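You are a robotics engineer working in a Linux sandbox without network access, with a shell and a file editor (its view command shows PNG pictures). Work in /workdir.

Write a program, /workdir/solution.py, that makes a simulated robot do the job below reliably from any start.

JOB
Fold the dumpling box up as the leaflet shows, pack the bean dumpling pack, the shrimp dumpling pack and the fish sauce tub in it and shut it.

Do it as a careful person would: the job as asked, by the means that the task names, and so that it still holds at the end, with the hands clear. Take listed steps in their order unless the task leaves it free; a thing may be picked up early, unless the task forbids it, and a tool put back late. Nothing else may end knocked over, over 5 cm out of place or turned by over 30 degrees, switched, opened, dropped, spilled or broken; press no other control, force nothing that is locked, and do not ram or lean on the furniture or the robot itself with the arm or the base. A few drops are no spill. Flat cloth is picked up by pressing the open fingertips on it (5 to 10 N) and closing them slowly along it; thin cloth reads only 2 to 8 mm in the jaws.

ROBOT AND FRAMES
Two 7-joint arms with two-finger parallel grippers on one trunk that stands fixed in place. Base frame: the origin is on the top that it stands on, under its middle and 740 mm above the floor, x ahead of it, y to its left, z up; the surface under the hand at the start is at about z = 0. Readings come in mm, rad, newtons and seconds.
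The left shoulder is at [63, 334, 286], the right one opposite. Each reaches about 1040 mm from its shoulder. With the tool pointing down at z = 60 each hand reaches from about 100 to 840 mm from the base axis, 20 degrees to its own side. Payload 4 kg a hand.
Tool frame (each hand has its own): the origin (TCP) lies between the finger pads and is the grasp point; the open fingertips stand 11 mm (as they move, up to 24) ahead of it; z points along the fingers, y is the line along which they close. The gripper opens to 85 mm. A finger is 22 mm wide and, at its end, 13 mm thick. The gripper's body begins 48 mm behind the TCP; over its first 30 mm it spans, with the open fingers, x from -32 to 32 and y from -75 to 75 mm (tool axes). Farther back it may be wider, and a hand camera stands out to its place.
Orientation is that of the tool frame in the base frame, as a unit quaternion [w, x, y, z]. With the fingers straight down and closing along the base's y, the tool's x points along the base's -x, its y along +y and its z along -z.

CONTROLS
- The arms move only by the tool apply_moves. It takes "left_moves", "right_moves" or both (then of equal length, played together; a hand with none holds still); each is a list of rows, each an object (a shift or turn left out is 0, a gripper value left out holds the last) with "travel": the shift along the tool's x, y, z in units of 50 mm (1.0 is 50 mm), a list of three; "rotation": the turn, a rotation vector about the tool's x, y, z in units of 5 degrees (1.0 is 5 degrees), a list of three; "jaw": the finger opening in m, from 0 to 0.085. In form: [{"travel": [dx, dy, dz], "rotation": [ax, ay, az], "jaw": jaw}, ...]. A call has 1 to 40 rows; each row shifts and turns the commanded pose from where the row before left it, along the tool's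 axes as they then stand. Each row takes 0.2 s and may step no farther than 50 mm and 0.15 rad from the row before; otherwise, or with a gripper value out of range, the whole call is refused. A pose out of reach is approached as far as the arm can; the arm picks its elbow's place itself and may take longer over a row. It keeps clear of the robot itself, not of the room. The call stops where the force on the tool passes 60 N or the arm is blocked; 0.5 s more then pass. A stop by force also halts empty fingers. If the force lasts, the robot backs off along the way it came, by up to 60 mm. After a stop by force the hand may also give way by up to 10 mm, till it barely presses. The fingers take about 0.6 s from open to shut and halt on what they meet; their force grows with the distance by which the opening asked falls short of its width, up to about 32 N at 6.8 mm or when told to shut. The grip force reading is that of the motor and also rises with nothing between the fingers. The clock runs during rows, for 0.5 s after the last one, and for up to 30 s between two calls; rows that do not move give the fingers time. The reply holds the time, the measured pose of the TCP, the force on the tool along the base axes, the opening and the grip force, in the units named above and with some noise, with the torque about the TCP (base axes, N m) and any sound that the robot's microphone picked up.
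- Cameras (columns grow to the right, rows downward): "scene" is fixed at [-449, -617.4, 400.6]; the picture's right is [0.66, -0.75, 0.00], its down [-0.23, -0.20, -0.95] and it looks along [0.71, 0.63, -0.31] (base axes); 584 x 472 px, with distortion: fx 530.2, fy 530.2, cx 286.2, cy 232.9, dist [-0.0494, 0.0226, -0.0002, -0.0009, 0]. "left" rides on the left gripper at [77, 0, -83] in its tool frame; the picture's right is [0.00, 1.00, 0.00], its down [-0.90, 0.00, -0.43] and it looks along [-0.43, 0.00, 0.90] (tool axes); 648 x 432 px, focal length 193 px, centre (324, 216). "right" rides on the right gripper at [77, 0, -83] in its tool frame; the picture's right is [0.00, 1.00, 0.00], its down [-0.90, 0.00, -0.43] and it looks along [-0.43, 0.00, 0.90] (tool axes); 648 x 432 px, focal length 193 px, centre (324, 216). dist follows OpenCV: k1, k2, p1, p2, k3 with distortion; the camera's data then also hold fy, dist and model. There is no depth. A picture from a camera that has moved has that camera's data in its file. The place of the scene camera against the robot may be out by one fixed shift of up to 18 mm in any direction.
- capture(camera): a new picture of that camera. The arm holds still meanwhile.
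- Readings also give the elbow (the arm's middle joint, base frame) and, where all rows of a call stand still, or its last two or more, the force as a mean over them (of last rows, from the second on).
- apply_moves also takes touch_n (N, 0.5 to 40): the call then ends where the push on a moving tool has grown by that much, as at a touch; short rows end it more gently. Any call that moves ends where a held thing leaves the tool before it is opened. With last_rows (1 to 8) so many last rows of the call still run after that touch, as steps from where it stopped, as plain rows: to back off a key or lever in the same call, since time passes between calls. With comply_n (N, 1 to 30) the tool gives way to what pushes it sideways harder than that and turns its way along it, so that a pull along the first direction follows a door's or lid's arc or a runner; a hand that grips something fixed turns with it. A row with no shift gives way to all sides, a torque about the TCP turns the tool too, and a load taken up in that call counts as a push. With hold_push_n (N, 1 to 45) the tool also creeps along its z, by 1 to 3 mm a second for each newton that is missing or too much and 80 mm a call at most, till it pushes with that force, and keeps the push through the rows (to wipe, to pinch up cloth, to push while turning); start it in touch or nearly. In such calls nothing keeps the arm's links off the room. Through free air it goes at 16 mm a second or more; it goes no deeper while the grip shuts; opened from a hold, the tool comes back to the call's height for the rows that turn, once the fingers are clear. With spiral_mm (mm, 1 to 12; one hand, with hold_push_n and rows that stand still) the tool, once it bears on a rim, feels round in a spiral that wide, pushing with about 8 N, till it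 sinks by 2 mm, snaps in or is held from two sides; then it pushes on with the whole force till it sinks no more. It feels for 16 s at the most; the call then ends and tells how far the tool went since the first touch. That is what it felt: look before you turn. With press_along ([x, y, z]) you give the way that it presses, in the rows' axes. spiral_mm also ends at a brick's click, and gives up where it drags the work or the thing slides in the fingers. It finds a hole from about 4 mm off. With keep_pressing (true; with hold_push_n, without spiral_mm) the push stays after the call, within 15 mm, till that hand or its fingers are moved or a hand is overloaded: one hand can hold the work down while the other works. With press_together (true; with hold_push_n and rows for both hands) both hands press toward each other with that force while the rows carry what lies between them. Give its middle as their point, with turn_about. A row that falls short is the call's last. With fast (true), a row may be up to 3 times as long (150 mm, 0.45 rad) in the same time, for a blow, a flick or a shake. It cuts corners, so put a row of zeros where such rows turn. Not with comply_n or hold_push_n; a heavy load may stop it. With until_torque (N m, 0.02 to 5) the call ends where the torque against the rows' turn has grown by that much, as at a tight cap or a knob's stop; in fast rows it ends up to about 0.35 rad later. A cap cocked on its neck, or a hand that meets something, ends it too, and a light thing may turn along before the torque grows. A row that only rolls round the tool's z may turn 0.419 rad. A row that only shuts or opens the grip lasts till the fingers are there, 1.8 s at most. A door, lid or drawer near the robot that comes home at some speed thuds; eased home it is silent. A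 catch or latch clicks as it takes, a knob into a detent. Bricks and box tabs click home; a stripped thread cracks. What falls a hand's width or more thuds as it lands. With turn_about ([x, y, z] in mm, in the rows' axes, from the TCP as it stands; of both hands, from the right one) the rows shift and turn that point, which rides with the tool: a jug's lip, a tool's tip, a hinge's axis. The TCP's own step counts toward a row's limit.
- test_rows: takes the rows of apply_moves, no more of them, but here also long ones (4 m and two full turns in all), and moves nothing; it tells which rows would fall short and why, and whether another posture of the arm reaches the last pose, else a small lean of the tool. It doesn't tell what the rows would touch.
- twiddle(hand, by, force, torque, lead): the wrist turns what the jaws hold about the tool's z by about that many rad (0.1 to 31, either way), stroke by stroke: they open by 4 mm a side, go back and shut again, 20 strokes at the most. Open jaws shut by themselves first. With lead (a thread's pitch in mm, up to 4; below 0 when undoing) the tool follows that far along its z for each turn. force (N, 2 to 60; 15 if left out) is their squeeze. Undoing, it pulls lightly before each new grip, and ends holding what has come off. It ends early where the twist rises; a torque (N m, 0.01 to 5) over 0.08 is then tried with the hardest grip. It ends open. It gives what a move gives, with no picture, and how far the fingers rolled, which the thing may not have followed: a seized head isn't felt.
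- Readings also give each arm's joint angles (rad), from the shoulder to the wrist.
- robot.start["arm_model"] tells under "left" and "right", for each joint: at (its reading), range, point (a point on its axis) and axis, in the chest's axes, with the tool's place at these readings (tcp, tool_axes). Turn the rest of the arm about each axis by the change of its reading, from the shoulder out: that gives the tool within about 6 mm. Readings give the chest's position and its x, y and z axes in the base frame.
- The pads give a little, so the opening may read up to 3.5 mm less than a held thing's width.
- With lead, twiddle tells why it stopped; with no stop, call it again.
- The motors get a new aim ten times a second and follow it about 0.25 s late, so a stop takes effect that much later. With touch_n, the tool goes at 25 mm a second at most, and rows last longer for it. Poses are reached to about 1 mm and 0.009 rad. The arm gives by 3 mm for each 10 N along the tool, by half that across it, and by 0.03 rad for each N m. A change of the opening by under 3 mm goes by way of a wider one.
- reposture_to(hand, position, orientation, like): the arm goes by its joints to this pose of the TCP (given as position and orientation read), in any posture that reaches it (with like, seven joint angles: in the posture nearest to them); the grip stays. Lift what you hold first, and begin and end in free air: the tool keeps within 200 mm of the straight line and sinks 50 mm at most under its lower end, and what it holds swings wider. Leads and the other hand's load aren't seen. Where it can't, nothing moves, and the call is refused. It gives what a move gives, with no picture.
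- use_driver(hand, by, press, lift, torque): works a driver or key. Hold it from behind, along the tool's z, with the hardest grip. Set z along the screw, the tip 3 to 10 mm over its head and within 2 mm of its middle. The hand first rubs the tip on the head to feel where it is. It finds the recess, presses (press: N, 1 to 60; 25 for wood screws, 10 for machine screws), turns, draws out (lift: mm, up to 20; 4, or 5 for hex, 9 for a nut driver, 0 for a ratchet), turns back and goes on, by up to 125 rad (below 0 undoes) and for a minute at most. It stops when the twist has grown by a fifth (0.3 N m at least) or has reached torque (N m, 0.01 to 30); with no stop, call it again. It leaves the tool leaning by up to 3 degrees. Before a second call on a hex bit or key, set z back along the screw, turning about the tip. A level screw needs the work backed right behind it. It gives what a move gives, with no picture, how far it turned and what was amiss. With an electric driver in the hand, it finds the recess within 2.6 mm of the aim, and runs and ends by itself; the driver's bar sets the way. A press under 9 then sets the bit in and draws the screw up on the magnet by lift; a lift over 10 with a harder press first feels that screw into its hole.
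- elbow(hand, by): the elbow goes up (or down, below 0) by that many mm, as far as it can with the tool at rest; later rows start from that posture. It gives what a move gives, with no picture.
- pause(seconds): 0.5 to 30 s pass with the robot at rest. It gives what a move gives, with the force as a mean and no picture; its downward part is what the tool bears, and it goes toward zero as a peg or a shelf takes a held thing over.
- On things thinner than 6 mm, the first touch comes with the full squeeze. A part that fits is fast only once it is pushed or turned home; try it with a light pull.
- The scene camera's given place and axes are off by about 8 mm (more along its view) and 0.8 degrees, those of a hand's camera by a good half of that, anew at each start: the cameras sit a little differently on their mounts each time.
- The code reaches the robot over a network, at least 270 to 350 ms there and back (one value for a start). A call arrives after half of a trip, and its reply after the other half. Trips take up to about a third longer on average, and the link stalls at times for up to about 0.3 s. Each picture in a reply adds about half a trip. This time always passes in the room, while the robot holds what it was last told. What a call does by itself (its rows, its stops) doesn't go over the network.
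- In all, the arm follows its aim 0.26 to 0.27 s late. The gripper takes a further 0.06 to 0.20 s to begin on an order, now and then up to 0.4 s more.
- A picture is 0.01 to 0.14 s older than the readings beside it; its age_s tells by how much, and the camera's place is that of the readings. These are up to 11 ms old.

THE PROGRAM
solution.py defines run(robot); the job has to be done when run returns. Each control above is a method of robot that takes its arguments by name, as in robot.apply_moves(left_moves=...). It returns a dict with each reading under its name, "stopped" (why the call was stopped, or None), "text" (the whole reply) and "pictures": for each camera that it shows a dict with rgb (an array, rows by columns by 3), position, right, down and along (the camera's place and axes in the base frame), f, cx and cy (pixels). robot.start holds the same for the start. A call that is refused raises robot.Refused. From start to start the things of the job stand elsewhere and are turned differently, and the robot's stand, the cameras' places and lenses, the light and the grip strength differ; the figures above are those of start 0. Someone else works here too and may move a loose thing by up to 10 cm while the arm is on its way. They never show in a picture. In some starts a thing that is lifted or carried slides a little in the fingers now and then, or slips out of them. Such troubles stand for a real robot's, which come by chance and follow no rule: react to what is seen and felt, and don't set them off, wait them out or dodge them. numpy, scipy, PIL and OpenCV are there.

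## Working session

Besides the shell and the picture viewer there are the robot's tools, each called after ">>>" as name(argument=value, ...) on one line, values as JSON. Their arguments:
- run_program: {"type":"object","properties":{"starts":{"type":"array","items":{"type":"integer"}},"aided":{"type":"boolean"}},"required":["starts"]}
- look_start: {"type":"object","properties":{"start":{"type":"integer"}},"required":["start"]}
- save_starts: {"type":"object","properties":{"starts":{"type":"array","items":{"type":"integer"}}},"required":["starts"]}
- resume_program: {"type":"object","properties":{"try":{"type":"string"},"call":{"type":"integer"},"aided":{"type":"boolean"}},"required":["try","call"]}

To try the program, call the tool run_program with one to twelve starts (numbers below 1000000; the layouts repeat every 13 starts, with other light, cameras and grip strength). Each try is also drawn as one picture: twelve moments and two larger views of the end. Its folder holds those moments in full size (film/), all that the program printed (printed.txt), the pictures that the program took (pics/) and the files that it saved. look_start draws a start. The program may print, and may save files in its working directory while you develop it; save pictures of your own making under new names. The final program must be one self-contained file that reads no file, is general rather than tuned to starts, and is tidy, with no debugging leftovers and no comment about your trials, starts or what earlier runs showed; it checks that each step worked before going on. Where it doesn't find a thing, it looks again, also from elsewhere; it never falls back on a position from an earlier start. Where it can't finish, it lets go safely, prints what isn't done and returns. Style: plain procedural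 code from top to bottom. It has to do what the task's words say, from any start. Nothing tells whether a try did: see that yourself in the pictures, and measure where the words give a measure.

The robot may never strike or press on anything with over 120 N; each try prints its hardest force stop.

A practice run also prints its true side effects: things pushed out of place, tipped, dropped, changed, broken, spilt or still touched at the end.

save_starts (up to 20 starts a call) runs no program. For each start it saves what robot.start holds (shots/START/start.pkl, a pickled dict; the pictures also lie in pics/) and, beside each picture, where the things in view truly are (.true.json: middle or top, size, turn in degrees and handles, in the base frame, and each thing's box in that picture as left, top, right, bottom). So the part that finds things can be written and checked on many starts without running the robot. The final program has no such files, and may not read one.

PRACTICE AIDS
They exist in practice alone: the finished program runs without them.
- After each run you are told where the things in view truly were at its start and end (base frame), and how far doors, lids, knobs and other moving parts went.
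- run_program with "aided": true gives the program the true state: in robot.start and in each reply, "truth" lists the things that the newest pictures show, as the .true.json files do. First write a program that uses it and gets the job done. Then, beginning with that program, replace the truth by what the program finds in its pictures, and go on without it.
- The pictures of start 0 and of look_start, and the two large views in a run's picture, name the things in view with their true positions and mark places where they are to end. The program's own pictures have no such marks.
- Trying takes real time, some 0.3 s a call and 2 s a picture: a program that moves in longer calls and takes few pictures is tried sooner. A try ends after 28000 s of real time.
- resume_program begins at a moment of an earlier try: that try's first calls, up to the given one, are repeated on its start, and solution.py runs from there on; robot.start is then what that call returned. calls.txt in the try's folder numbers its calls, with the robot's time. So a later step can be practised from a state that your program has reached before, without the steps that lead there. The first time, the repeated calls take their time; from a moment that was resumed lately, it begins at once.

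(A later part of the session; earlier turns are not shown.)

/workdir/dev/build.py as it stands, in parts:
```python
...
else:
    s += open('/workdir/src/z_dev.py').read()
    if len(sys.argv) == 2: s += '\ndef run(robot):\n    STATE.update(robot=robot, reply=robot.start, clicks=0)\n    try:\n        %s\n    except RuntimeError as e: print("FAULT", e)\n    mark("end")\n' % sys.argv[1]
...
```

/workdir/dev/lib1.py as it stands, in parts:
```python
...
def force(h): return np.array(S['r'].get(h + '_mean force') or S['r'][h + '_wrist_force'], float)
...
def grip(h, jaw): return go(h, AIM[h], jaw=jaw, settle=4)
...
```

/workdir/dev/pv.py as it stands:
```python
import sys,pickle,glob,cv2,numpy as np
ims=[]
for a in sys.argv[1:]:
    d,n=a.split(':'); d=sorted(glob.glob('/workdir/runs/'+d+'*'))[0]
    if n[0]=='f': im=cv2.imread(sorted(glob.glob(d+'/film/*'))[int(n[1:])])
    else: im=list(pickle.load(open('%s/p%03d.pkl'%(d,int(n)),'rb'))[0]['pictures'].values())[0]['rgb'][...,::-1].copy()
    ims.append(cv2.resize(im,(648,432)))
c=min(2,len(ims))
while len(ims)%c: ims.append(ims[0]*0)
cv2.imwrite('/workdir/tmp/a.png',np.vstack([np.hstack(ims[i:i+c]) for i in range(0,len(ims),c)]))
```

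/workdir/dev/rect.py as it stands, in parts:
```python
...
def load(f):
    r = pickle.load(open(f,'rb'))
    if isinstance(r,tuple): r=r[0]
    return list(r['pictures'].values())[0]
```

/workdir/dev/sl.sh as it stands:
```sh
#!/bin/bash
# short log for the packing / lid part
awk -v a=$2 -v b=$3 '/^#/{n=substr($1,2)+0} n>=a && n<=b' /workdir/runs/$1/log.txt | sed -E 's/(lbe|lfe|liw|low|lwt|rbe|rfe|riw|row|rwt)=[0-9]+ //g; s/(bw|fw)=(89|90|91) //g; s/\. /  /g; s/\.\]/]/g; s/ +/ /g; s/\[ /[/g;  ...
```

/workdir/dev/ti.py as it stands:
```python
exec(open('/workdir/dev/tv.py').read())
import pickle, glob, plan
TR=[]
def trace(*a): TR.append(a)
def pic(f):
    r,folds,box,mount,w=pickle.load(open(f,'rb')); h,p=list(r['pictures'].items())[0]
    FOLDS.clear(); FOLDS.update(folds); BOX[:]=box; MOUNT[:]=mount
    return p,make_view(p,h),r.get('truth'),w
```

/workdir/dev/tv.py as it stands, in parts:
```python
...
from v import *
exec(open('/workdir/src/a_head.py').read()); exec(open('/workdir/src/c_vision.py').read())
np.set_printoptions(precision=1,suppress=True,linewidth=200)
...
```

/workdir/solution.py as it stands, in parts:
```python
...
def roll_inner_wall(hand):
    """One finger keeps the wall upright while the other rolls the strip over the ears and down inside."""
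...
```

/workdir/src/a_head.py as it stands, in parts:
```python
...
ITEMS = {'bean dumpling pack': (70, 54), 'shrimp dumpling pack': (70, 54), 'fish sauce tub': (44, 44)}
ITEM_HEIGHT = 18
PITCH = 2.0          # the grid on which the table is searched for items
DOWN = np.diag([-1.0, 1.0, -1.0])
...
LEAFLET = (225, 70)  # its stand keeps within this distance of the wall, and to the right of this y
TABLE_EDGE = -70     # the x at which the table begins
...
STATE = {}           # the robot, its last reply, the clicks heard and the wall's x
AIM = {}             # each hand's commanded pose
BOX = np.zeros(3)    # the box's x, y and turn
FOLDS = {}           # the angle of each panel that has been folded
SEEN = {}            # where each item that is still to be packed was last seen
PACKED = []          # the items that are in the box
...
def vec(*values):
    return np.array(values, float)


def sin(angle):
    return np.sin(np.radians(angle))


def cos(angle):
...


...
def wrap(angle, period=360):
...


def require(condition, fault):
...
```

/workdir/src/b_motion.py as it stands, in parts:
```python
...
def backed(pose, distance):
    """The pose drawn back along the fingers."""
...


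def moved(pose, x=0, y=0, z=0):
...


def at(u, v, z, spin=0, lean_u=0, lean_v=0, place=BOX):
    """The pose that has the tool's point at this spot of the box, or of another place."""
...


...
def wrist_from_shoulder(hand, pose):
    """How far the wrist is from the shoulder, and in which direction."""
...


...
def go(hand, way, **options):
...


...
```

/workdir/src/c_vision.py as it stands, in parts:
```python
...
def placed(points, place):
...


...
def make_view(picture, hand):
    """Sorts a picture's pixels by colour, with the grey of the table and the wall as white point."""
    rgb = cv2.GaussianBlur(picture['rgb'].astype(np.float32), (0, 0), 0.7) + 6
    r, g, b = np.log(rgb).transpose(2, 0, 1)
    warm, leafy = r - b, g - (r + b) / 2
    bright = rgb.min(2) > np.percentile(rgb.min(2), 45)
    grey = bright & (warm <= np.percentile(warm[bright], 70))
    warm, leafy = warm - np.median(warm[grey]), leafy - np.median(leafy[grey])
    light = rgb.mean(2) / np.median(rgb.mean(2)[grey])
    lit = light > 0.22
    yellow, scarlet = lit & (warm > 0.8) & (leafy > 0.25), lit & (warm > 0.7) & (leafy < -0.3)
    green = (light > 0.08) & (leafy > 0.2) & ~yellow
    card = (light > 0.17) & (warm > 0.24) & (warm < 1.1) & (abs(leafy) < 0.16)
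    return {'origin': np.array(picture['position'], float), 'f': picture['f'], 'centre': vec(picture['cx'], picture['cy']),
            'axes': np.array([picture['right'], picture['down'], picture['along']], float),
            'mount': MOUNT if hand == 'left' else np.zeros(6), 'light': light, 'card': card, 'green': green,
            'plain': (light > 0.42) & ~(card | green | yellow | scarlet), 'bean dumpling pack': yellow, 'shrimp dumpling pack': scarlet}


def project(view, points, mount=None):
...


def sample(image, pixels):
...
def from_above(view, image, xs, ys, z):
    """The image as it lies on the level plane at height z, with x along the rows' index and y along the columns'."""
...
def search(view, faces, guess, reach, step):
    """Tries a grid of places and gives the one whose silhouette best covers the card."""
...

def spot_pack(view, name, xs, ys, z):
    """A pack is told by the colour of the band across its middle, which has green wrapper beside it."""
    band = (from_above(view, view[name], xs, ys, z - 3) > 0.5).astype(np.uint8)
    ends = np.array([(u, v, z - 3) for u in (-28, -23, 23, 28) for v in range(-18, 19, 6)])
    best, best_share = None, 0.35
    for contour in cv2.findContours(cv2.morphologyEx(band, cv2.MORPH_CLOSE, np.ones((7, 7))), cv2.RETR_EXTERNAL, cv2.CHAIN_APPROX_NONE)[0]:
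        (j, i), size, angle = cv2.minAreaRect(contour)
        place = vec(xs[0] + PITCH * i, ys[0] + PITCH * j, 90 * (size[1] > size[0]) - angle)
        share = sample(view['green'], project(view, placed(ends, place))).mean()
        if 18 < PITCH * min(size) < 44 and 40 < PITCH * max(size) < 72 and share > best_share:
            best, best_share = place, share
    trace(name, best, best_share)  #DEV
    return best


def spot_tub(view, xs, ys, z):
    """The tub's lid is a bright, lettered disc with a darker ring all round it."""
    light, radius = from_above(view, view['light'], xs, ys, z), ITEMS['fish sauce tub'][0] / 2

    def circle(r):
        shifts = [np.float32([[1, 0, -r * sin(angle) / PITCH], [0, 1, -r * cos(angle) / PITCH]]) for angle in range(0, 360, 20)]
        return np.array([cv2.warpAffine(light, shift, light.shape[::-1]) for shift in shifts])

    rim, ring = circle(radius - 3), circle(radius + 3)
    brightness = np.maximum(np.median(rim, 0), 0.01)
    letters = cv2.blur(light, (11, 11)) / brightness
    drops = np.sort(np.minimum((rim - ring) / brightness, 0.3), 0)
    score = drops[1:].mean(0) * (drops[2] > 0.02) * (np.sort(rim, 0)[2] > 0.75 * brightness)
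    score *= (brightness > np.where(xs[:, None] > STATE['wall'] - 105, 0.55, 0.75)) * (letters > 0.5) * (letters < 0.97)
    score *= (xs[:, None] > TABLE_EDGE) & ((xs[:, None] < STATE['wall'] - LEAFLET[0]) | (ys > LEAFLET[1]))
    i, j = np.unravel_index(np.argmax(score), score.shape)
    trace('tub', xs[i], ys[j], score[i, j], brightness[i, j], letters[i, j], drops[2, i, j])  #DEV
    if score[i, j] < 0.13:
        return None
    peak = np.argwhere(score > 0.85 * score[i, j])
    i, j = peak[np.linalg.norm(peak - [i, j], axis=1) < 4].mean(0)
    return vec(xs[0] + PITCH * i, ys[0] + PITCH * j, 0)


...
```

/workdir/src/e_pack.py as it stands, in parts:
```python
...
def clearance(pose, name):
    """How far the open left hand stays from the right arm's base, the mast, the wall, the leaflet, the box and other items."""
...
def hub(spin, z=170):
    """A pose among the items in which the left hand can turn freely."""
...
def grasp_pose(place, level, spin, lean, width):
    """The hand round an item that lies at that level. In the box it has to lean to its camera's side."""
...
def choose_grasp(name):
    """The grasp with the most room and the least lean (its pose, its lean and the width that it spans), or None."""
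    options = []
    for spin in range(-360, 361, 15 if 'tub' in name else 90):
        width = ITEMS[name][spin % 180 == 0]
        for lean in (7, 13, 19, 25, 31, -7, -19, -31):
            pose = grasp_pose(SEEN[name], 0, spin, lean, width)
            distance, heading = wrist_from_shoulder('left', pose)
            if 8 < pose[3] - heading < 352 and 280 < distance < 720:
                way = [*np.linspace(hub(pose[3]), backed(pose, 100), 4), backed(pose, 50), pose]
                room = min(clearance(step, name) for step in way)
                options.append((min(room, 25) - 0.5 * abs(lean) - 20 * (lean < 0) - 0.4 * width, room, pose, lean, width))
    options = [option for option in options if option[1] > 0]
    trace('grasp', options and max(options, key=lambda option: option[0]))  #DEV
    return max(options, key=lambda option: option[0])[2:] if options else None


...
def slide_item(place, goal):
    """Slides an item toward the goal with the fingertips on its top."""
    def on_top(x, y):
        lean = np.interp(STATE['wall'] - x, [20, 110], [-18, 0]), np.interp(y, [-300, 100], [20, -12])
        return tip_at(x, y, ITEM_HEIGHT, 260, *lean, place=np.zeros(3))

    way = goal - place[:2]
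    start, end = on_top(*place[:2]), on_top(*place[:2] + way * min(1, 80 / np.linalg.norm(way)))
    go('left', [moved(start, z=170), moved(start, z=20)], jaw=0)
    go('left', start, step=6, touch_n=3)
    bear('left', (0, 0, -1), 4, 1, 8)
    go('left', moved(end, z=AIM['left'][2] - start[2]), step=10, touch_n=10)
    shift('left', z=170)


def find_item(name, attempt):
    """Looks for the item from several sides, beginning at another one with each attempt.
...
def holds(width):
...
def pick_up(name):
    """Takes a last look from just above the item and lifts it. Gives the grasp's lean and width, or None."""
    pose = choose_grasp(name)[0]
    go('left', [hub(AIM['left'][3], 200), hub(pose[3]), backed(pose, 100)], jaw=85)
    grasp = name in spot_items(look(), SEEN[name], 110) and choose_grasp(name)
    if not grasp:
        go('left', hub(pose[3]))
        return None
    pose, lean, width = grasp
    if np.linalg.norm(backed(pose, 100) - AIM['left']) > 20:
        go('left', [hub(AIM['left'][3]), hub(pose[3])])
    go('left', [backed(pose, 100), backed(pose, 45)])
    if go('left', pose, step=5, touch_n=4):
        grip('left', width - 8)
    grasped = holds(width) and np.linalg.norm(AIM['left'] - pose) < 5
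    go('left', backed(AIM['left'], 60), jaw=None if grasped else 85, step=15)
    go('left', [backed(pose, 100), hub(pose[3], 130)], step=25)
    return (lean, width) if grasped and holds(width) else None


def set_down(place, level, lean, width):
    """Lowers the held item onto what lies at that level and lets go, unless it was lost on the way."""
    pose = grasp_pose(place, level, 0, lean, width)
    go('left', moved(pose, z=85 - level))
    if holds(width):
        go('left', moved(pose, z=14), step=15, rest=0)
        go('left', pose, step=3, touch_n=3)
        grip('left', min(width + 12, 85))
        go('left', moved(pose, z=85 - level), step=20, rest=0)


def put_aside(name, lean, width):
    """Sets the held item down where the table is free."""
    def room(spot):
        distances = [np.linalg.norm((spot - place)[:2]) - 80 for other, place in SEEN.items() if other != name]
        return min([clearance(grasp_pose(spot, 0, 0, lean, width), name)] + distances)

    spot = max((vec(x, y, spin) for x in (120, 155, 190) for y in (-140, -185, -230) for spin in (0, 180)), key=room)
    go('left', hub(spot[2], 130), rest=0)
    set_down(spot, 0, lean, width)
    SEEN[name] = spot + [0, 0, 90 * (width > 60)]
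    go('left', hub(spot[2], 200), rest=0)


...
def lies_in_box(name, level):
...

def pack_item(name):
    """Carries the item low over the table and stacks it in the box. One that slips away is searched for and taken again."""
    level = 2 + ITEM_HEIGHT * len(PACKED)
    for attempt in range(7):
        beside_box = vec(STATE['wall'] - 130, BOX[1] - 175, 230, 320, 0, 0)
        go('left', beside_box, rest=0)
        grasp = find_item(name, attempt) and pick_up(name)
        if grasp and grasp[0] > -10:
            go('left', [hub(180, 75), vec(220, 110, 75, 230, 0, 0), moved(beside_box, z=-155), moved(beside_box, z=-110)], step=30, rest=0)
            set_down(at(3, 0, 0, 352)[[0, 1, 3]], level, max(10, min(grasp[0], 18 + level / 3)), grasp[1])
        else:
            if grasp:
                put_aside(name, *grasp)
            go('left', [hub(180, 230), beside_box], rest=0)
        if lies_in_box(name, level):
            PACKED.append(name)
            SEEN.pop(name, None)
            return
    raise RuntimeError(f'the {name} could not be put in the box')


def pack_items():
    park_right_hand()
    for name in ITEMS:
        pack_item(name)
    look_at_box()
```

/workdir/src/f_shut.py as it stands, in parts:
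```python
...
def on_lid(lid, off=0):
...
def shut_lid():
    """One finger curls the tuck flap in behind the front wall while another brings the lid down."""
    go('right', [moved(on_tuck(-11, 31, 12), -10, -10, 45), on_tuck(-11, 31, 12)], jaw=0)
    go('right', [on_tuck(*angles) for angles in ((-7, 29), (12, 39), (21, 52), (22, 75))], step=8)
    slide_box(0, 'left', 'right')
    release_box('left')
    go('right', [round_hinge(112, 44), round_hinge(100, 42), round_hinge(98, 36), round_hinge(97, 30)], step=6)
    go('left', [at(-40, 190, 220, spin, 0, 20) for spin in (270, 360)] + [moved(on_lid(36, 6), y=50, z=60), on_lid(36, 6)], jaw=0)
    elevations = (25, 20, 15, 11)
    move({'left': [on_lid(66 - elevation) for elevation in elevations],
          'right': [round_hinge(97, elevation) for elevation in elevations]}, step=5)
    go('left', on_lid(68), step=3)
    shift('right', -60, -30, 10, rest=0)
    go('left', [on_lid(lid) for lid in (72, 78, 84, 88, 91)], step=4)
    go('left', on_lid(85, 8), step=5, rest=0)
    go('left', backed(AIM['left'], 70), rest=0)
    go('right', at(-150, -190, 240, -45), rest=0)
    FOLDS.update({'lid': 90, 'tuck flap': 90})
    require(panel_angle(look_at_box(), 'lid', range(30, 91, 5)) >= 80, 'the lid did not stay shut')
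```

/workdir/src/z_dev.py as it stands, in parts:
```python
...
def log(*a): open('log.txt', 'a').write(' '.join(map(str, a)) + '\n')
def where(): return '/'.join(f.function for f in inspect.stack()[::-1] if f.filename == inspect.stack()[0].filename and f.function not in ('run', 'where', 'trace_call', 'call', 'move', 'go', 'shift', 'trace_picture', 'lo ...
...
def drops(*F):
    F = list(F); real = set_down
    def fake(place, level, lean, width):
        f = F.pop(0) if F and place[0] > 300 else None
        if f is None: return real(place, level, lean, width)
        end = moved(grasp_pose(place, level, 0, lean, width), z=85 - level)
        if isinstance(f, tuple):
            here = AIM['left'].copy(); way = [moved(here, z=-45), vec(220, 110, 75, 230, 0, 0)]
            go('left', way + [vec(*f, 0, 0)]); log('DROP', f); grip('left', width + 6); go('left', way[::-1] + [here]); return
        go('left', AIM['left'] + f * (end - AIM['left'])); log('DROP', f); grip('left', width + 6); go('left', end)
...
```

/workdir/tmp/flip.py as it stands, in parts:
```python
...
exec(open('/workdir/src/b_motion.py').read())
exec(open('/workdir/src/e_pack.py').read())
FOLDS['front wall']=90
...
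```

```bash
cd /workdir && grep -h '>> angle lid' runs/05[56]*/log.txt runs/06*/log.txt | awk '{print $4}' | sort | uniq -c; grep '>> angle lid' runs/064_start{1071,1055,1094,1081}/log.txt | cut -c1-170; dev/sl.sh 064_start1071 314 317 170;  dev/sl.sh 064_start1094 318 321 170; grep -B3 -A3 slide_item runs/064_start1068/log.txt | grep -E 'slide|PIC' | sed -E 's/np.float64//g; s/pack_items\/pack_item\///; s/\.0([,\)\]])/\1/g; s/\(.bean.*\(.shri/(shri/; s/(lbe|lfe|liw|low|lwt|rbe|rfe|riw|row|rwt|bw|fw)=[0-9]+ //g; s/B\[.*t0 //' | cut -c1-170; grep -A8 -m1 'slide_item' runs/064_start1068/log.txt >/dev/null; grep 'PIC.*find_item' runs/064_start1068/log.txt | sed -E 's/.*\(.shri/(shri/' | cut -c1-60
```

```text
      2 85
     27 90
runs/064_start1071/log.txt:  >> angle lid 90 [-1569. -1430. -1391. -1387. -1363. -1265. -1118.  -928.  -712.  -457.  -211.   -67.     0.]
runs/064_start1055/log.txt:  >> angle lid 90 [-1585. -1453. -1370. -1398. -1363. -1291. -1210.  -956.  -793.  -516.  -276.   -58.     0.]
runs/064_start1094/log.txt:  >> angle lid 90 [-1429. -1330. -1426. -1456. -1422. -1328. -1199. -1021.  -794.  -547.  -293.   -81.     0.]
runs/064_start1081/log.txt:  >> angle lid 90 [-1717. -1542. -1427. -1429. -1410. -1297. -1166.  -984.  -759.  -520.  -267.   -59.     0.]
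#314 t806 shut_lid llw=99 l=66 rlw=96 tf=113 B[443 346 1] y1 t0 | l [-19.3 32.9 130.7] e[1.6 -0.2 1.1] F[2.8 -0.6 3.2] g0.0 
#315 t808 shut_lid llw=99 l=68 tf=104 B[442 346 1] y1 t0 | r [-119.8 -60.4 119.4] e[1.3 -0 0.7] F[-0.6 0 0.3] g0.1 
#316 t812 shut_lid llw=100 l=81 rlw=97 tf=97 B[441 346 1] y2 t0 | l [-28.6 33.1 108.8] e[2.5 -0 12.3] F[-0.1 -2.9 31.5] g0.0 
#317 t813 shut_lid llw=99 l=80 tf=98 B[440 346 1] y2 t0 | l [-28.9 33 113.7] e[0.3 -0.1 0.1] F[0.1 0.4 -0.9] g0.0 
#318 t797 shut_lid llw=96 l=66 rlw=96 tf=113 B[392 402 1] y2 t0 | l [-19.9 33.6 130.4] e[1.1 0.6 0.8] F[3.1 0 3.1] g0.0 
#319 t798 shut_lid llw=96 l=68 rlw=96 tf=104 B[391 401 1] y2 t0 | r [-121.4 -60.4 118.3] e[0.4 -1 -0.4] F[0 0 -0.5] g0.0 
#320 t802 shut_lid llw=96 l=91 rlw=96 tf=88 B[391 402 1] y2 t0 | l [-31.1 32.8 97.1] e[0 -0.3 0.6] F[-0 0.4 0.7] g0.0 ELB[327.1 333.5 607.8] 
#321 t804 shut_lid llw=96 l=91 tf=88 B[391 402 1] y2 t0 | l [-29.2 33.7 113.9] e[0 0.6 0.3] F[0.2 -0.1 -0.4] g0.0 
#249 t626 find_item/slide_item | l [-191.6 -375.6   59.7] e[-1.3 -2.4 -2.2] F[-0.2 -0.1 -1. ] g0.1 
#250 t628 find_item/slide_item | l [-189.7 -373.1   42.5] e[0.5 0.1 0.6] F[-0.   0.6  1. ] g0.1 ['stopped in row 6 (left hand): the force on the tool changed by as much a
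#251 t630 find_item/slide_item/bear | l [-189.6 -373.2   42.4] e[ 0.1 -0.1  0.9] F[-0.2  0.5  2.9] g0.1 
#252 t632 find_item/slide_item | l [-197.  -380.9   42.4] e[48.7 48.1  0.8] F[1.  0.1 2.8] g0.1 ['stopped in row 2 (left hand): the force on the tool changed by as much a
#253 t634 find_item/slide_item | l [-197.9 -380.8  210.4] e[-0.9  0.1 -2. ] F[-0.3  0.2  0.9] g0.1 
#255 PIC find_item (shri', [199.0, 21.0, 9.0], -135.0, 0) ('fish', [9.0, -230.0, 9.0], -99.0, 0)
#256 t642 find_item/slide_item | l [-196.2 -381.7   60.6] e[ 0.1  0.2 -1.3] F[-0.2 -0.4 -1. ] g0.1 
#257 t644 find_item/slide_item | l [-195.6 -382.3   42.1] e[ 0.7 -0.4  0.2] F[-2.1 -0.9  2.2] g0.1 ['stopped in row 6 (left hand): the force on the tool changed by as muc
#258 t646 find_item/slide_item/bear | l [-195.6 -382.5   42.1] e[ 0.  -0.2  1. ] F[-0.2  0.6  2.8] g0.1 
#259 t648 find_item/slide_item | l [-216.  -403.6   41.9] e[32.1 36.   0.7] F[-0.3  0.4  0.2] g0.1 ['stopped in row 4 (left hand): the force on the tool changed by as muc
#260 t651 find_item/slide_item | l [-218.  -405.1  209.7] e[-2.  -1.5 -2.2] F[-0.2  0.3  0.7] g0.1 
#262 PIC find_item (shri', [181.0, 1.0, 9.0], -135.0, 0) ('fish', [9.0, -230.0, 9.0], -99.0, 0)
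(shri', [121.0, -166.0, 9.0], -157.0, 0) ('fish', [9.0, -230
(shri', [121.0, -166.0, 9.0], -157.0, 0) ('fish', [9.0, -230
(shri', [205.0, 28.0, 9.0], -135.0, 0) ('fish', [9.0, -230.0
(shri', [199.0, 21.0, 9.0], -135.0, 0) ('fish', [9.0, -230.0
(shri', [181.0, 1.0, 9.0], -135.0, 0) ('fish', [9.0, -230.0,
(shri', [396.0, 403.0, 28.0], 173.0, 0) ('fish', [9.0, -230.
```

```bash
cd /workdir && python3 - <<'E'
def sub(path, a, b):
    s=open(path).read(); assert s.count(a)==1, (s.count(a),a)
    open(path,'w').write(s.replace(a,b))
H='src/a_head.py'; P='src/e_pack.py'; F='src/f_shut.py'; V='src/c_vision.py'
sub(H,"PITCH = 2.0 ","CARRY = 60           # the height at which items are carried, so that one that slips does not fall far\nPITCH = 2.0 ")
sub(V,"""            'plain': (light > 0.42) & ~(card | green | yellow | scarlet), 'bean dumpling pack': yellow, 'shrimp dumpling pack': scarlet}
""","""            'plain': (light > 0.42) & ~(card | green | yellow | scarlet), 'ruddy': (light > 0.1) & (warm / 2 - leafy > 0.15),
            'bean dumpling pack': yellow, 'shrimp dumpling pack': scarlet}
""")
sub(V,'''def spot_pack(view, name, xs, ys, z):
    """A pack is told by the colour of the band across its middle, which has green wrapper beside it."""
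    band = (from_above(view, view[name], xs, ys, z - 3) > 0.5).astype(np.uint8)
''','''def on_table(x, y):
    return (x > TABLE_EDGE) & ((x < STATE['wall'] - LEAFLET[0]) | (y > LEAFLET[1]))


def patches(view, colour, xs, ys, z):
    """The place, width and length of each patch of that colour, taken as lying at height z."""
    mask = cv2.morphologyEx((from_above(view, view[colour], xs, ys, z) > 0.5).astype(np.uint8), cv2.MORPH_CLOSE, np.ones((7, 7)))
    for contour in cv2.findContours(mask, cv2.RETR_EXTERNAL, cv2.CHAIN_APPROX_NONE)[0]:
        (j, i), size, angle = cv2.minAreaRect(contour)
        yield vec(xs[0] + PITCH * i, ys[0] + PITCH * j, 90 * (size[1] > size[0]) - angle), PITCH * min(size), PITCH * max(size)


def share_of(view, colour, points, place):
    return sample(view[colour], project(view, placed(points, place))).mean()


def spot_pack(view, name, xs, ys, z):
    """A pack is told by the colour of the band across its middle, which has green wrapper beside it."""
''')
sub(V,'''    for contour in cv2.findContours(cv2.morphologyEx(band, cv2.MORPH_CLOSE, np.ones((7, 7))), cv2.RETR_EXTERNAL, cv2.CHAIN_APPROX_NONE)[0]:
        (j, i), size, angle = cv2.minAreaRect(contour)
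        place = vec(xs[0] + PITCH * i, ys[0] + PITCH * j, 90 * (size[1] > size[0]) - angle)
        share = sample(view['green'], project(view, placed(ends, place))).mean()
        if 18 < PITCH * min(size) < 44 and 40 < PITCH * max(size) < 72 and share > best_share:
''','''    for place, width, length in patches(view, name, xs, ys, z - 3):
        share = share_of(view, 'green', ends, place)
        if 18 < width < 44 and 40 < length < 72 and share > best_share:
''')
sub(V,'''def spot_tub(view, xs, ys, z):''','''def spot_upturned_tub(view, xs, ys, z):
    """A tub that has fallen on its lid is a ruddy disc with bare table round it."""
    circle = np.array([(cos(angle), sin(angle), 0) for angle in range(0, 360, 30)])
    for place, width, length in patches(view, 'ruddy', xs, ys, z - ITEM_HEIGHT / 2):
        if (36 < width < 54 and length < 70 and on_table(*place[:2]) and share_of(view, 'ruddy', 12 * circle + [0, 0, z], place) > 0.8
                and share_of(view, 'plain', 45 * circle, place) > 0.6):
            return place * [1, 1, 0]
    return None


def spot_tub(view, xs, ys, z):''')
sub(V,"""    score *= (xs[:, None] > TABLE_EDGE) & ((xs[:, None] < STATE['wall'] - LEAFLET[0]) | (ys > LEAFLET[1]))
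""","""    score *= on_table(xs[:, None], ys)
""")
sub(V,"""    if score[i, j] < 0.13:
        return None
""","""    if score[i, j] < 0.13:
        return spot_upturned_tub(view, xs, ys, z)
""")
sub(V,"""    score *= (brightness > np.where(xs[:, None] > STATE['wall'] - 105, 0.55, 0.75)) * (letters > 0.5) * (letters < 0.97)
""","""    shaded = xs[:, None] > STATE['wall'] - 105
    score *= (brightness > np.where(shaded, 0.55, 0.75)) * (letters > 0.5) * (letters < 0.97)
""")
sub(P,"way = [*np.linspace(hub(pose[3]), backed(pose, 100), 4), backed(pose, 50), pose]","way = [*np.linspace(hub(pose[3]), backed(pose, 100), 4), *np.linspace(backed(pose, 35), hub(pose[3], CARRY), 4), pose]")
sub(P,"step=10, touch_n=10)","step=10, touch_n=20)")
sub(P,"""    go('left', backed(AIM['left'], 60), jaw=None if grasped else 85, step=15)
    go('left', [backed(pose, 100), hub(pose[3], 130)], step=25)
""","""    go('left', backed(AIM['left'], 35), jaw=None if grasped else 85, step=15)
    go('left', hub(pose[3], CARRY), step=25)
""")
sub(P,'''def set_down(place, level, lean, width):
    """Lowers the held item onto what lies at that level and lets go, unless it was lost on the way."""
    pose = grasp_pose(place, level, 0, lean, width)
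    go('left', moved(pose, z=85 - level))
    if holds(width):
        go('left', moved(pose, z=14), step=15, rest=0)
        go('left', pose, step=3, touch_n=3)
        grip('left', min(width + 12, 85))
        go('left', moved(pose, z=85 - level), step=20, rest=0)
''','''def set_down(place, level, over, lean, width):
    """Brings the held item over that height, lowers it onto what lies at the level and lets go. False: it was lost."""
    pose = grasp_pose(place, level, 0, lean, width)
    go('left', moved(pose, z=over - level))
    if not holds(width):
        return False
    go('left', moved(pose, z=14), step=15, rest=0)
    go('left', pose, step=3, touch_n=3)
    grip('left', min(width + 12, 85))
    go('left', moved(pose, z=85 - level), step=20, rest=0)
    return True
''')
sub(P,"hub(spot[2], 130), rest=0)\n    set_down(spot, 0, lean, width)","hub(spot[2], CARRY), rest=0)\n    set_down(spot, 0, 35, lean, width)")
s=open(P).read(); a=s.index('def pack_item(name)'); b=s.index('def pack_items')
s=s[:a]+'''def pack_item(name):
    """Carries the item low over the table and stacks it in the box. One that slips away is searched for and taken again.

    It counts as packed where it is seen in the box, or else was let go in the box and is nowhere on the table.
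    """
    level = 2 + ITEM_HEIGHT * len(PACKED)

    def beside_box(z):
        return vec(STATE['wall'] - 130, BOX[1] - 175, z, 320, 0, 0)

    for attempt in range(7):
        go('left', beside_box(230), rest=0)
        grasp = find_item(name, attempt) and pick_up(name)
        delivered = False
        if grasp and grasp[0] > -10:
            go('left', [hub(180, CARRY), vec(220, 110, CARRY, 230, 0, 0), beside_box(CARRY), beside_box(120)], step=30, rest=0)
            delivered = set_down(at(3, 0, 0, 352)[[0, 1, 3]], level, 85, np.clip(grasp[0], 10, 18 + level / 3), grasp[1])
        else:
            if grasp:
                put_aside(name, *grasp)
            go('left', [hub(180, 230), beside_box(230)], rest=0)
        if lies_in_box(name, level) or (delivered and go('left', beside_box(230), rest=0) and not find_item(name, attempt)):
            PACKED.append(name)
            SEEN.pop(name, None)
            return
    raise RuntimeError(f'the {name} could not be put in the box')


'''+s[b:]
open(P,'w').write(s)
sub(F,"""    go('left', on_lid(85, 8), step=5, rest=0)
""","""    require(force('left')[2] < 12, 'something in the box keeps the lid from shutting')
    go('left', on_lid(85, 8), step=5, rest=0)
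""")
sub('src/z_dev.py',"def fake(place, level, lean, width):","def fake(place, level, over, lean, width):")
sub('src/z_dev.py',"real(place, level, lean, width)","real(place, level, over, lean, width)")
E
grep -h shut_lid runs/05[56]*/log.txt runs/06*/log.txt | grep -E ' l=(8[0-9]|9[0-9]) ' | grep -E '\| l ' | awk '{print}' | sed -E 's/.* l=([0-9]+).*\| l \[([^]]*)\] e.* F\[([^]]*)\].*/\1 \2 \3/' | awk '$4<105 || $7>3{print $7}' | sort -n | tr '\n' ' '
cat > tmp/fp.py <<'E'
exec(open('/workdir/dev/ti.py').read())
import re
n=fp=0; errs=[]
for d in sorted(glob.glob('runs/05[56]*')+glob.glob('runs/06[34]*')):
    try: m=re.search(r'>> wall ([\d.]+)',open(d+'/log.txt').read())
    except: continue
    if not m: continue
    STATE['wall']=float(m.group(1))
    for f in sorted(glob.glob(d+'/p*.pkl')):
        w=pickle.load(open(f,'rb'))[4]
        if not any(k in w for k in ('lies_in','find_item','pick_up','clear_blank')): continue
        p,v,T,w=pic(f); t=[x for x in T if 'fish' in x['name']]
        mid,reach=(BOX,45) if 'lies_in' in w else (BOX,300) if 'clear_b' in w else ((170,-80),310)
        xs, ys = (np.arange(value - reach - 40, value + reach + 40, PITCH) for value in mid[:2])
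        r=spot_upturned_tub(v,xs,ys,18); n+=1
        up=t and t[0]['tilt']>170 and 'find' in w
        if up: errs.append(None if r is None else (r[:2]-t[0]['centre'][:2]).round().astype(int).tolist())
        elif r is not None: fp+=1; print('FP',f,r,t and t[0]['centre'])
print(n,fp,errs)
E
python3 tmp/fp.py | tail -12
```

```text
-0.1 -0.1 0.1 0.2 0.2 0.3 0.3 0.3 0.4 0.4 0.4 0.4 0.5 0.5 0.5 0.6 0.6 0.7 0.7 0.7 0.7 0.7 0.8 0.8 0.9 0.9 0.9 1.9 31.5 FP runs/056_start29/p267.pkl [314.  156.2  -0. ] [189.0, -186.0, 9.0]
FP runs/056_start29/p269.pkl [314.2 146.3  -0. ] [189.0, -186.0, 9.0]
FP runs/056_start35/p015.pkl [ 185.3 -105.5    0. ] [102.0, -209.0, 9.0]
FP runs/056_start38/p015.pkl [ 106.4 -154.4    0. ] [203.0, -127.0, 9.0]
FP runs/063_start1017/p249.pkl [  74.4 -207.7    0. ] [190.0, -185.0, 9.0]
FP runs/063_start1017/p269.pkl [  74.  -207.2    0. ] [190.0, -185.0, 9.0]
FP runs/063_start1052/p015.pkl [ 103.  -154.6   -0. ] [203.0, -127.0, 9.0]
FP runs/063_start1094/p015.pkl [ 109.5 -158.6    0. ] [9.0, -230.0, 9.0]
FP runs/064_start1055/p015.pkl [ 110.8 -157.4    0. ] [9.0, -230.0, 9.0]
FP runs/064_start1068/p015.pkl [ 111.6 -157.5    0. ] [9.0, -230.0, 9.0]
FP runs/064_start1094/p015.pkl [ 108.4 -158.     0. ] [9.0, -230.0, 9.0]
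694 18 [[0, 0], [-1, -1], [0, -1], [1, 0], [0, 0], [0, 0], [0, -1], [1, 0], [0, -1], [0, 0], [0, -2], [1, -1], [0, 0], [0, 0], [0, 0], [2, -1], [0, -1], [0, 0], [0, 0], [0, -1], [0, 0], [0, 0], [0, 0], [0, -2], [0, -1], [0, 0], [-1, 0], [0, -1], [2, 1], [0, -2], [2, 0], [1, -1], [1, 0], [1, 0], [1, 0], [1, 0], [0, 1], [1, 0], [1, 0], [2, 0], [1, 0], [2, 1], [1, 0], [2, 1], [1, 0], [0, 1], [2, 0], [1, -1], [1, -1], [1, 0], [2, 0], [2, 0], [2, -1], [0, 1], [2, 1], [1, -1], [1, 0], [1, 0], [2, 1], [1, 0]]
```

```bash
cd /workdir && python3 - <<'E'
def sub(path, a, b):
    s=open(path).read(); assert s.count(a)==1, (s.count(a),a)
    open(path,'w').write(s.replace(a,b))
V='src/c_vision.py'
sub(V,"""    card = (light > 0.17)""","""    brown = (light > 0.1) & (warm / 2 - leafy > 0.15) & ~(yellow | scarlet | green)
    card = (light > 0.17)""")
sub(V,"'ruddy': (light > 0.1) & (warm / 2 - leafy > 0.15),","'brown': brown,")
s=open(V).read().replace("'ruddy'","'brown'").replace("a ruddy disc","a brown disc"); open(V,'w').write(s)
E
python3 tmp/fp.py | tail -12
```

```text
FP runs/056_start29/p267.pkl [314.  156.2  -0. ] [189.0, -186.0, 9.0]
694 1 [[0, 0], [-1, -1], [0, -1], [1, 0], [0, 0], [0, 0], [0, -1], [1, 0], [0, -1], [0, 0], [0, -2], [1, -1], [0, 0], [0, 0], [0, 0], [2, -1], [0, -1], [0, 0], [0, 0], [0, -1], [0, 0], [0, 0], [0, 0], [0, -2], [0, -1], [0, 0], [-1, 0], [0, -1], [2, 1], [0, -2], [2, 0], [1, -1], [1, 0], [1, 0], [1, 0], [1, 0], [0, 1], [1, 0], [1, 0], [2, 0], [1, 0], [2, 1], [1, 0], [2, 1], [1, 0], [0, 1], [2, 0], [1, -1], [1, -1], [1, 0], [2, 0], [2, 0], [2, -1], [0, 1], [2, 1], [1, -1], [1, 0], [1, 0], [2, 1], [1, 0]]
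```

```bash
cd /workdir && python3 - <<'E'
V='src/c_vision.py'; s=open(V).read()
a=s.index('        if (36 < width < 54'); b=s.index('            return place * [1, 1, 0]')
s=s[:a]+'''        if 36 < width < 54 and length < 70 and on_table(*place[:2]) and all(
                share_of(view, colour, radius * circle + [0, 0, height], place) > least
                for colour, radius, height, least in (('brown', 8, z, 0.9), ('brown', 15, z, 0.8), ('plain', 38, 0, 0.7))):
'''+s[b:]
open(V,'w').write(s)
E
python3 tmp/fp.py | tail -12 | cut -c1-700; python3 dev/pv.py 056_start29:267
```

```text
694 0 [[0, 0], [-1, -1], [0, -1], [1, 0], [0, 0], [0, 0], [0, -1], [1, 0], [0, -1], [0, 0], [0, -2], [1, -1], [0, 0], [0, 0], [0, 0], [2, -1], [0, -1], [0, 0], [0, 0], [0, -1], [0, 0], [0, 0], [0, 0], [0, -2], [0, -1], [0, 0], [-1, 0], [0, -1], [2, 1], [0, -2], [2, 0], [1, -1], [1, 0], [1, 0], [1, 0], [1, 0], [0, 1], [1, 0], [1, 0], [2, 0], [1, 0], [2, 1], [1, 0], [2, 1], [1, 0], [0, 1], [2, 0], [1, -1], [1, -1], [1, 0], [2, 0], [2, 0], [2, -1], [0, 1], [2, 1], [1, -1], [1, 0], [1, 0], [2, 1], [1, 0]]
```

```bash
cd /workdir && cat > tmp/feas5.py <<'E'
exec(open('/workdir/dev/ti.py').read())
exec(open('/workdir/src/b_motion.py').read())
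exec(open('/workdir/src/e_pack.py').read())
import json
FOLDS['front wall']=90
for s in range(1001,1014):
    T={}
    for f in glob.glob(f'shots/{s}/pics/*.true.json'):
        j=json.load(open(f)); T.update({t['name']:t for t in (j if isinstance(j,list) else j.get('things',j.get('truth')))})
    w=STATE['wall']=450 if s%13==2 else 500; BOX[:]=w-54,345+1.1*(500-w),0
    SEEN.clear(); SEEN.update({n:vec(*T[n]['centre'][:2],wrap(T[n]['yaw'],180)*('pack' in n)) for n in ITEMS if n in T}); out=''
    for n in list(SEEN):
        g=choose_grasp(n); out+=' %s %3d/%d room %.0f |'%(n[:4],*g[1:],TR[-1][1][1]) if g else '   --  '; SEEN.pop(n)
    C=[hub(180,CARRY),vec(220,110,CARRY,230,0,0),vec(w-130,BOX[1]-175,CARRY,320,0,0)]
    print(s%13,out,'carry %.0f'%min(clearance(p,'') for a,b in zip(C,C[1:]) for p in np.linspace(a,b,12)),'spin %.0f'%min(clearance(hub(a,CARRY),'') for a in range(-60,280,20)))
E
python3 tmp/feas5.py; python3 dev/mkdrop.py "{1021:[],1027:[],1040:[None,None,(185,-20,130,200),(190,0,100,200)],1047:[None,None,(190,0,110,200),(190,0,140,200)],1081:[],1033:[None,None,(190,0,120,200),(190,0,90,200)]}"
```

```text
0  bean   7/54 room 25 | shri   7/54 room 34 | fish   7/44 room 26 | carry 14 spin 36
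1  bean   7/54 room 17 | shri  13/54 room 23 | fish   7/44 room 32 | carry 14 spin 36
2  bean   7/54 room 15 | shri   7/54 room 19 | fish  13/44 room 26 | carry -9 spin 14
3  bean   7/54 room 35 | shri  31/54 room 15 | fish   7/44 room 26 | carry 14 spin 36
4  bean   7/54 room 30 | shri   7/54 room 51 | fish  13/44 room 25 | carry 14 spin 36
5  bean   7/54 room 26 | shri   7/54 room 41 | fish  13/44 room 32 | carry 14 spin 36
6  bean   7/54 room 20 | shri   7/54 room 37 | fish   7/44 room 42 | carry 14 spin 36
7  bean   7/54 room 24 | shri   7/54 room 33 | fish   7/44 room 29 | carry 14 spin 36
8  bean   7/70 room 34 | shri   7/54 room 9 | fish   7/44 room 26 | carry 14 spin 36
9  bean   7/54 room 23 | shri   7/54 room 56 | fish   7/44 room 35 | carry 14 spin 36
10  bean   7/54 room 25 | shri   7/54 room 19 | fish   7/44 room 34 | carry 14 spin 36
11  bean   7/70 room 24 | shri   7/70 room 29 | fish   7/44 room 28 | carry 14 spin 36
12  bean  13/54 room 37 | shri   7/54 room 39 | fish   7/44 room 31 | carry 14 spin 36
```

```bash
cd /workdir && cat > tmp/feas6.py <<'E'
exec(open('/workdir/dev/ti.py').read())
exec(open('/workdir/src/b_motion.py').read())
exec(open('/workdir/src/e_pack.py').read())
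FOLDS['front wall']=90
for mid in ([(220,110,230)],[(180,40,190),(225,125,240)],[(180,40,190),(220,120,250)],[(175,50,200),(215,115,255)],[(180,60,220),(235,140,270)],[(185,75,240)],[(190,85,255)]):
  out=''
  for w in (500,450):
    STATE['wall']=w; BOX[:]=w-54,345+1.1*(500-w),0
    C=[hub(180,CARRY),*[vec(x,y,CARRY,s,0,0) for x,y,s in mid],vec(w-130,BOX[1]-175,CARRY,320,0,0)]
    P=[p for a,b in zip(C,C[1:]) for p in np.linspace(a,b,14)]; c=[clearance(p,'') for p in P]; W=np.array([wrist_from_shoulder('left',p) for p in P])
    out+=' | %.0f at %s d %.0f roll %.0f'%(min(c),P[np.argmin(c)][[0,1,3]].round(),W[:,0].min(),max(np.array(P)[:,3]-W[:,1]))
  print(mid,out)
E
python3 tmp/feas6.py
```

```text
[(220, 110, 230)]  | 15 at [243. 119. 244.] d 285 roll 347 | -6 at [217.  95. 226.] d 278 roll 342
[(180, 40, 190), (225, 125, 240)]  | 22 at [247. 132. 252.] d 276 roll 347 | -3 at [211.  99. 225.] d 274 roll 342
[(180, 40, 190), (220, 120, 250)]  | 22 at [232. 124. 255.] d 277 roll 347 | -1 at [208.  95. 232.] d 274 roll 342
[(175, 50, 200), (215, 115, 255)]  | 24 at [227. 119. 260.] d 278 roll 347 | 2 at [200.  90. 234.] d 274 roll 342
[(180, 60, 220), (235, 140, 270)]  | 29 at [222. 122. 258.] d 272 roll 347 | 1 at [210. 103. 247.] d 271 roll 342
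[(185, 75, 240)]  | 13 at [242. 104. 265.] d 296 roll 347 | 1 at [206.  98. 252.] d 277 roll 342
[(190, 85, 255)]  | 21 at [232. 105. 270.] d 290 roll 347 | 4 at [200.  96. 260.] d 275 roll 342
```

```bash
cd /workdir && sed -i 's/vec(220, 110, CARRY, 230, 0, 0)/vec(190, 85, CARRY, 255, 0, 0)/' src/e_pack.py && sed -i 's/way = \[moved(here, z=-45), vec(220, 110, 75, 230, 0, 0)\]/way = [moved(here, z=-45), vec(190, 85, 75, 255, 0, 0)]/' src/z_dev.py && python3 dev/mkdrop.py "{1021:[],1027:[],1040:[None,None,(185,-20,130,200),(190,0,100,200)],1047:[None,None,(190,0,110,200),(190,0,140,200)],1081:[],1033:[None,None,(190,0,120,200),(190,0,90,200)]}" && grep -n "190, 85" solution.py | cut -c1-150
```

```text
972:            go('left', [hub(180, CARRY), vec(190, 85, CARRY, 255, 0, 0), beside_box(CARRY), beside_box(120)], step=30, rest=0)
1195:            here = AIM['left'].copy(); way = [moved(here, z=-45), vec(190, 85, 75, 255, 0, 0)]
```

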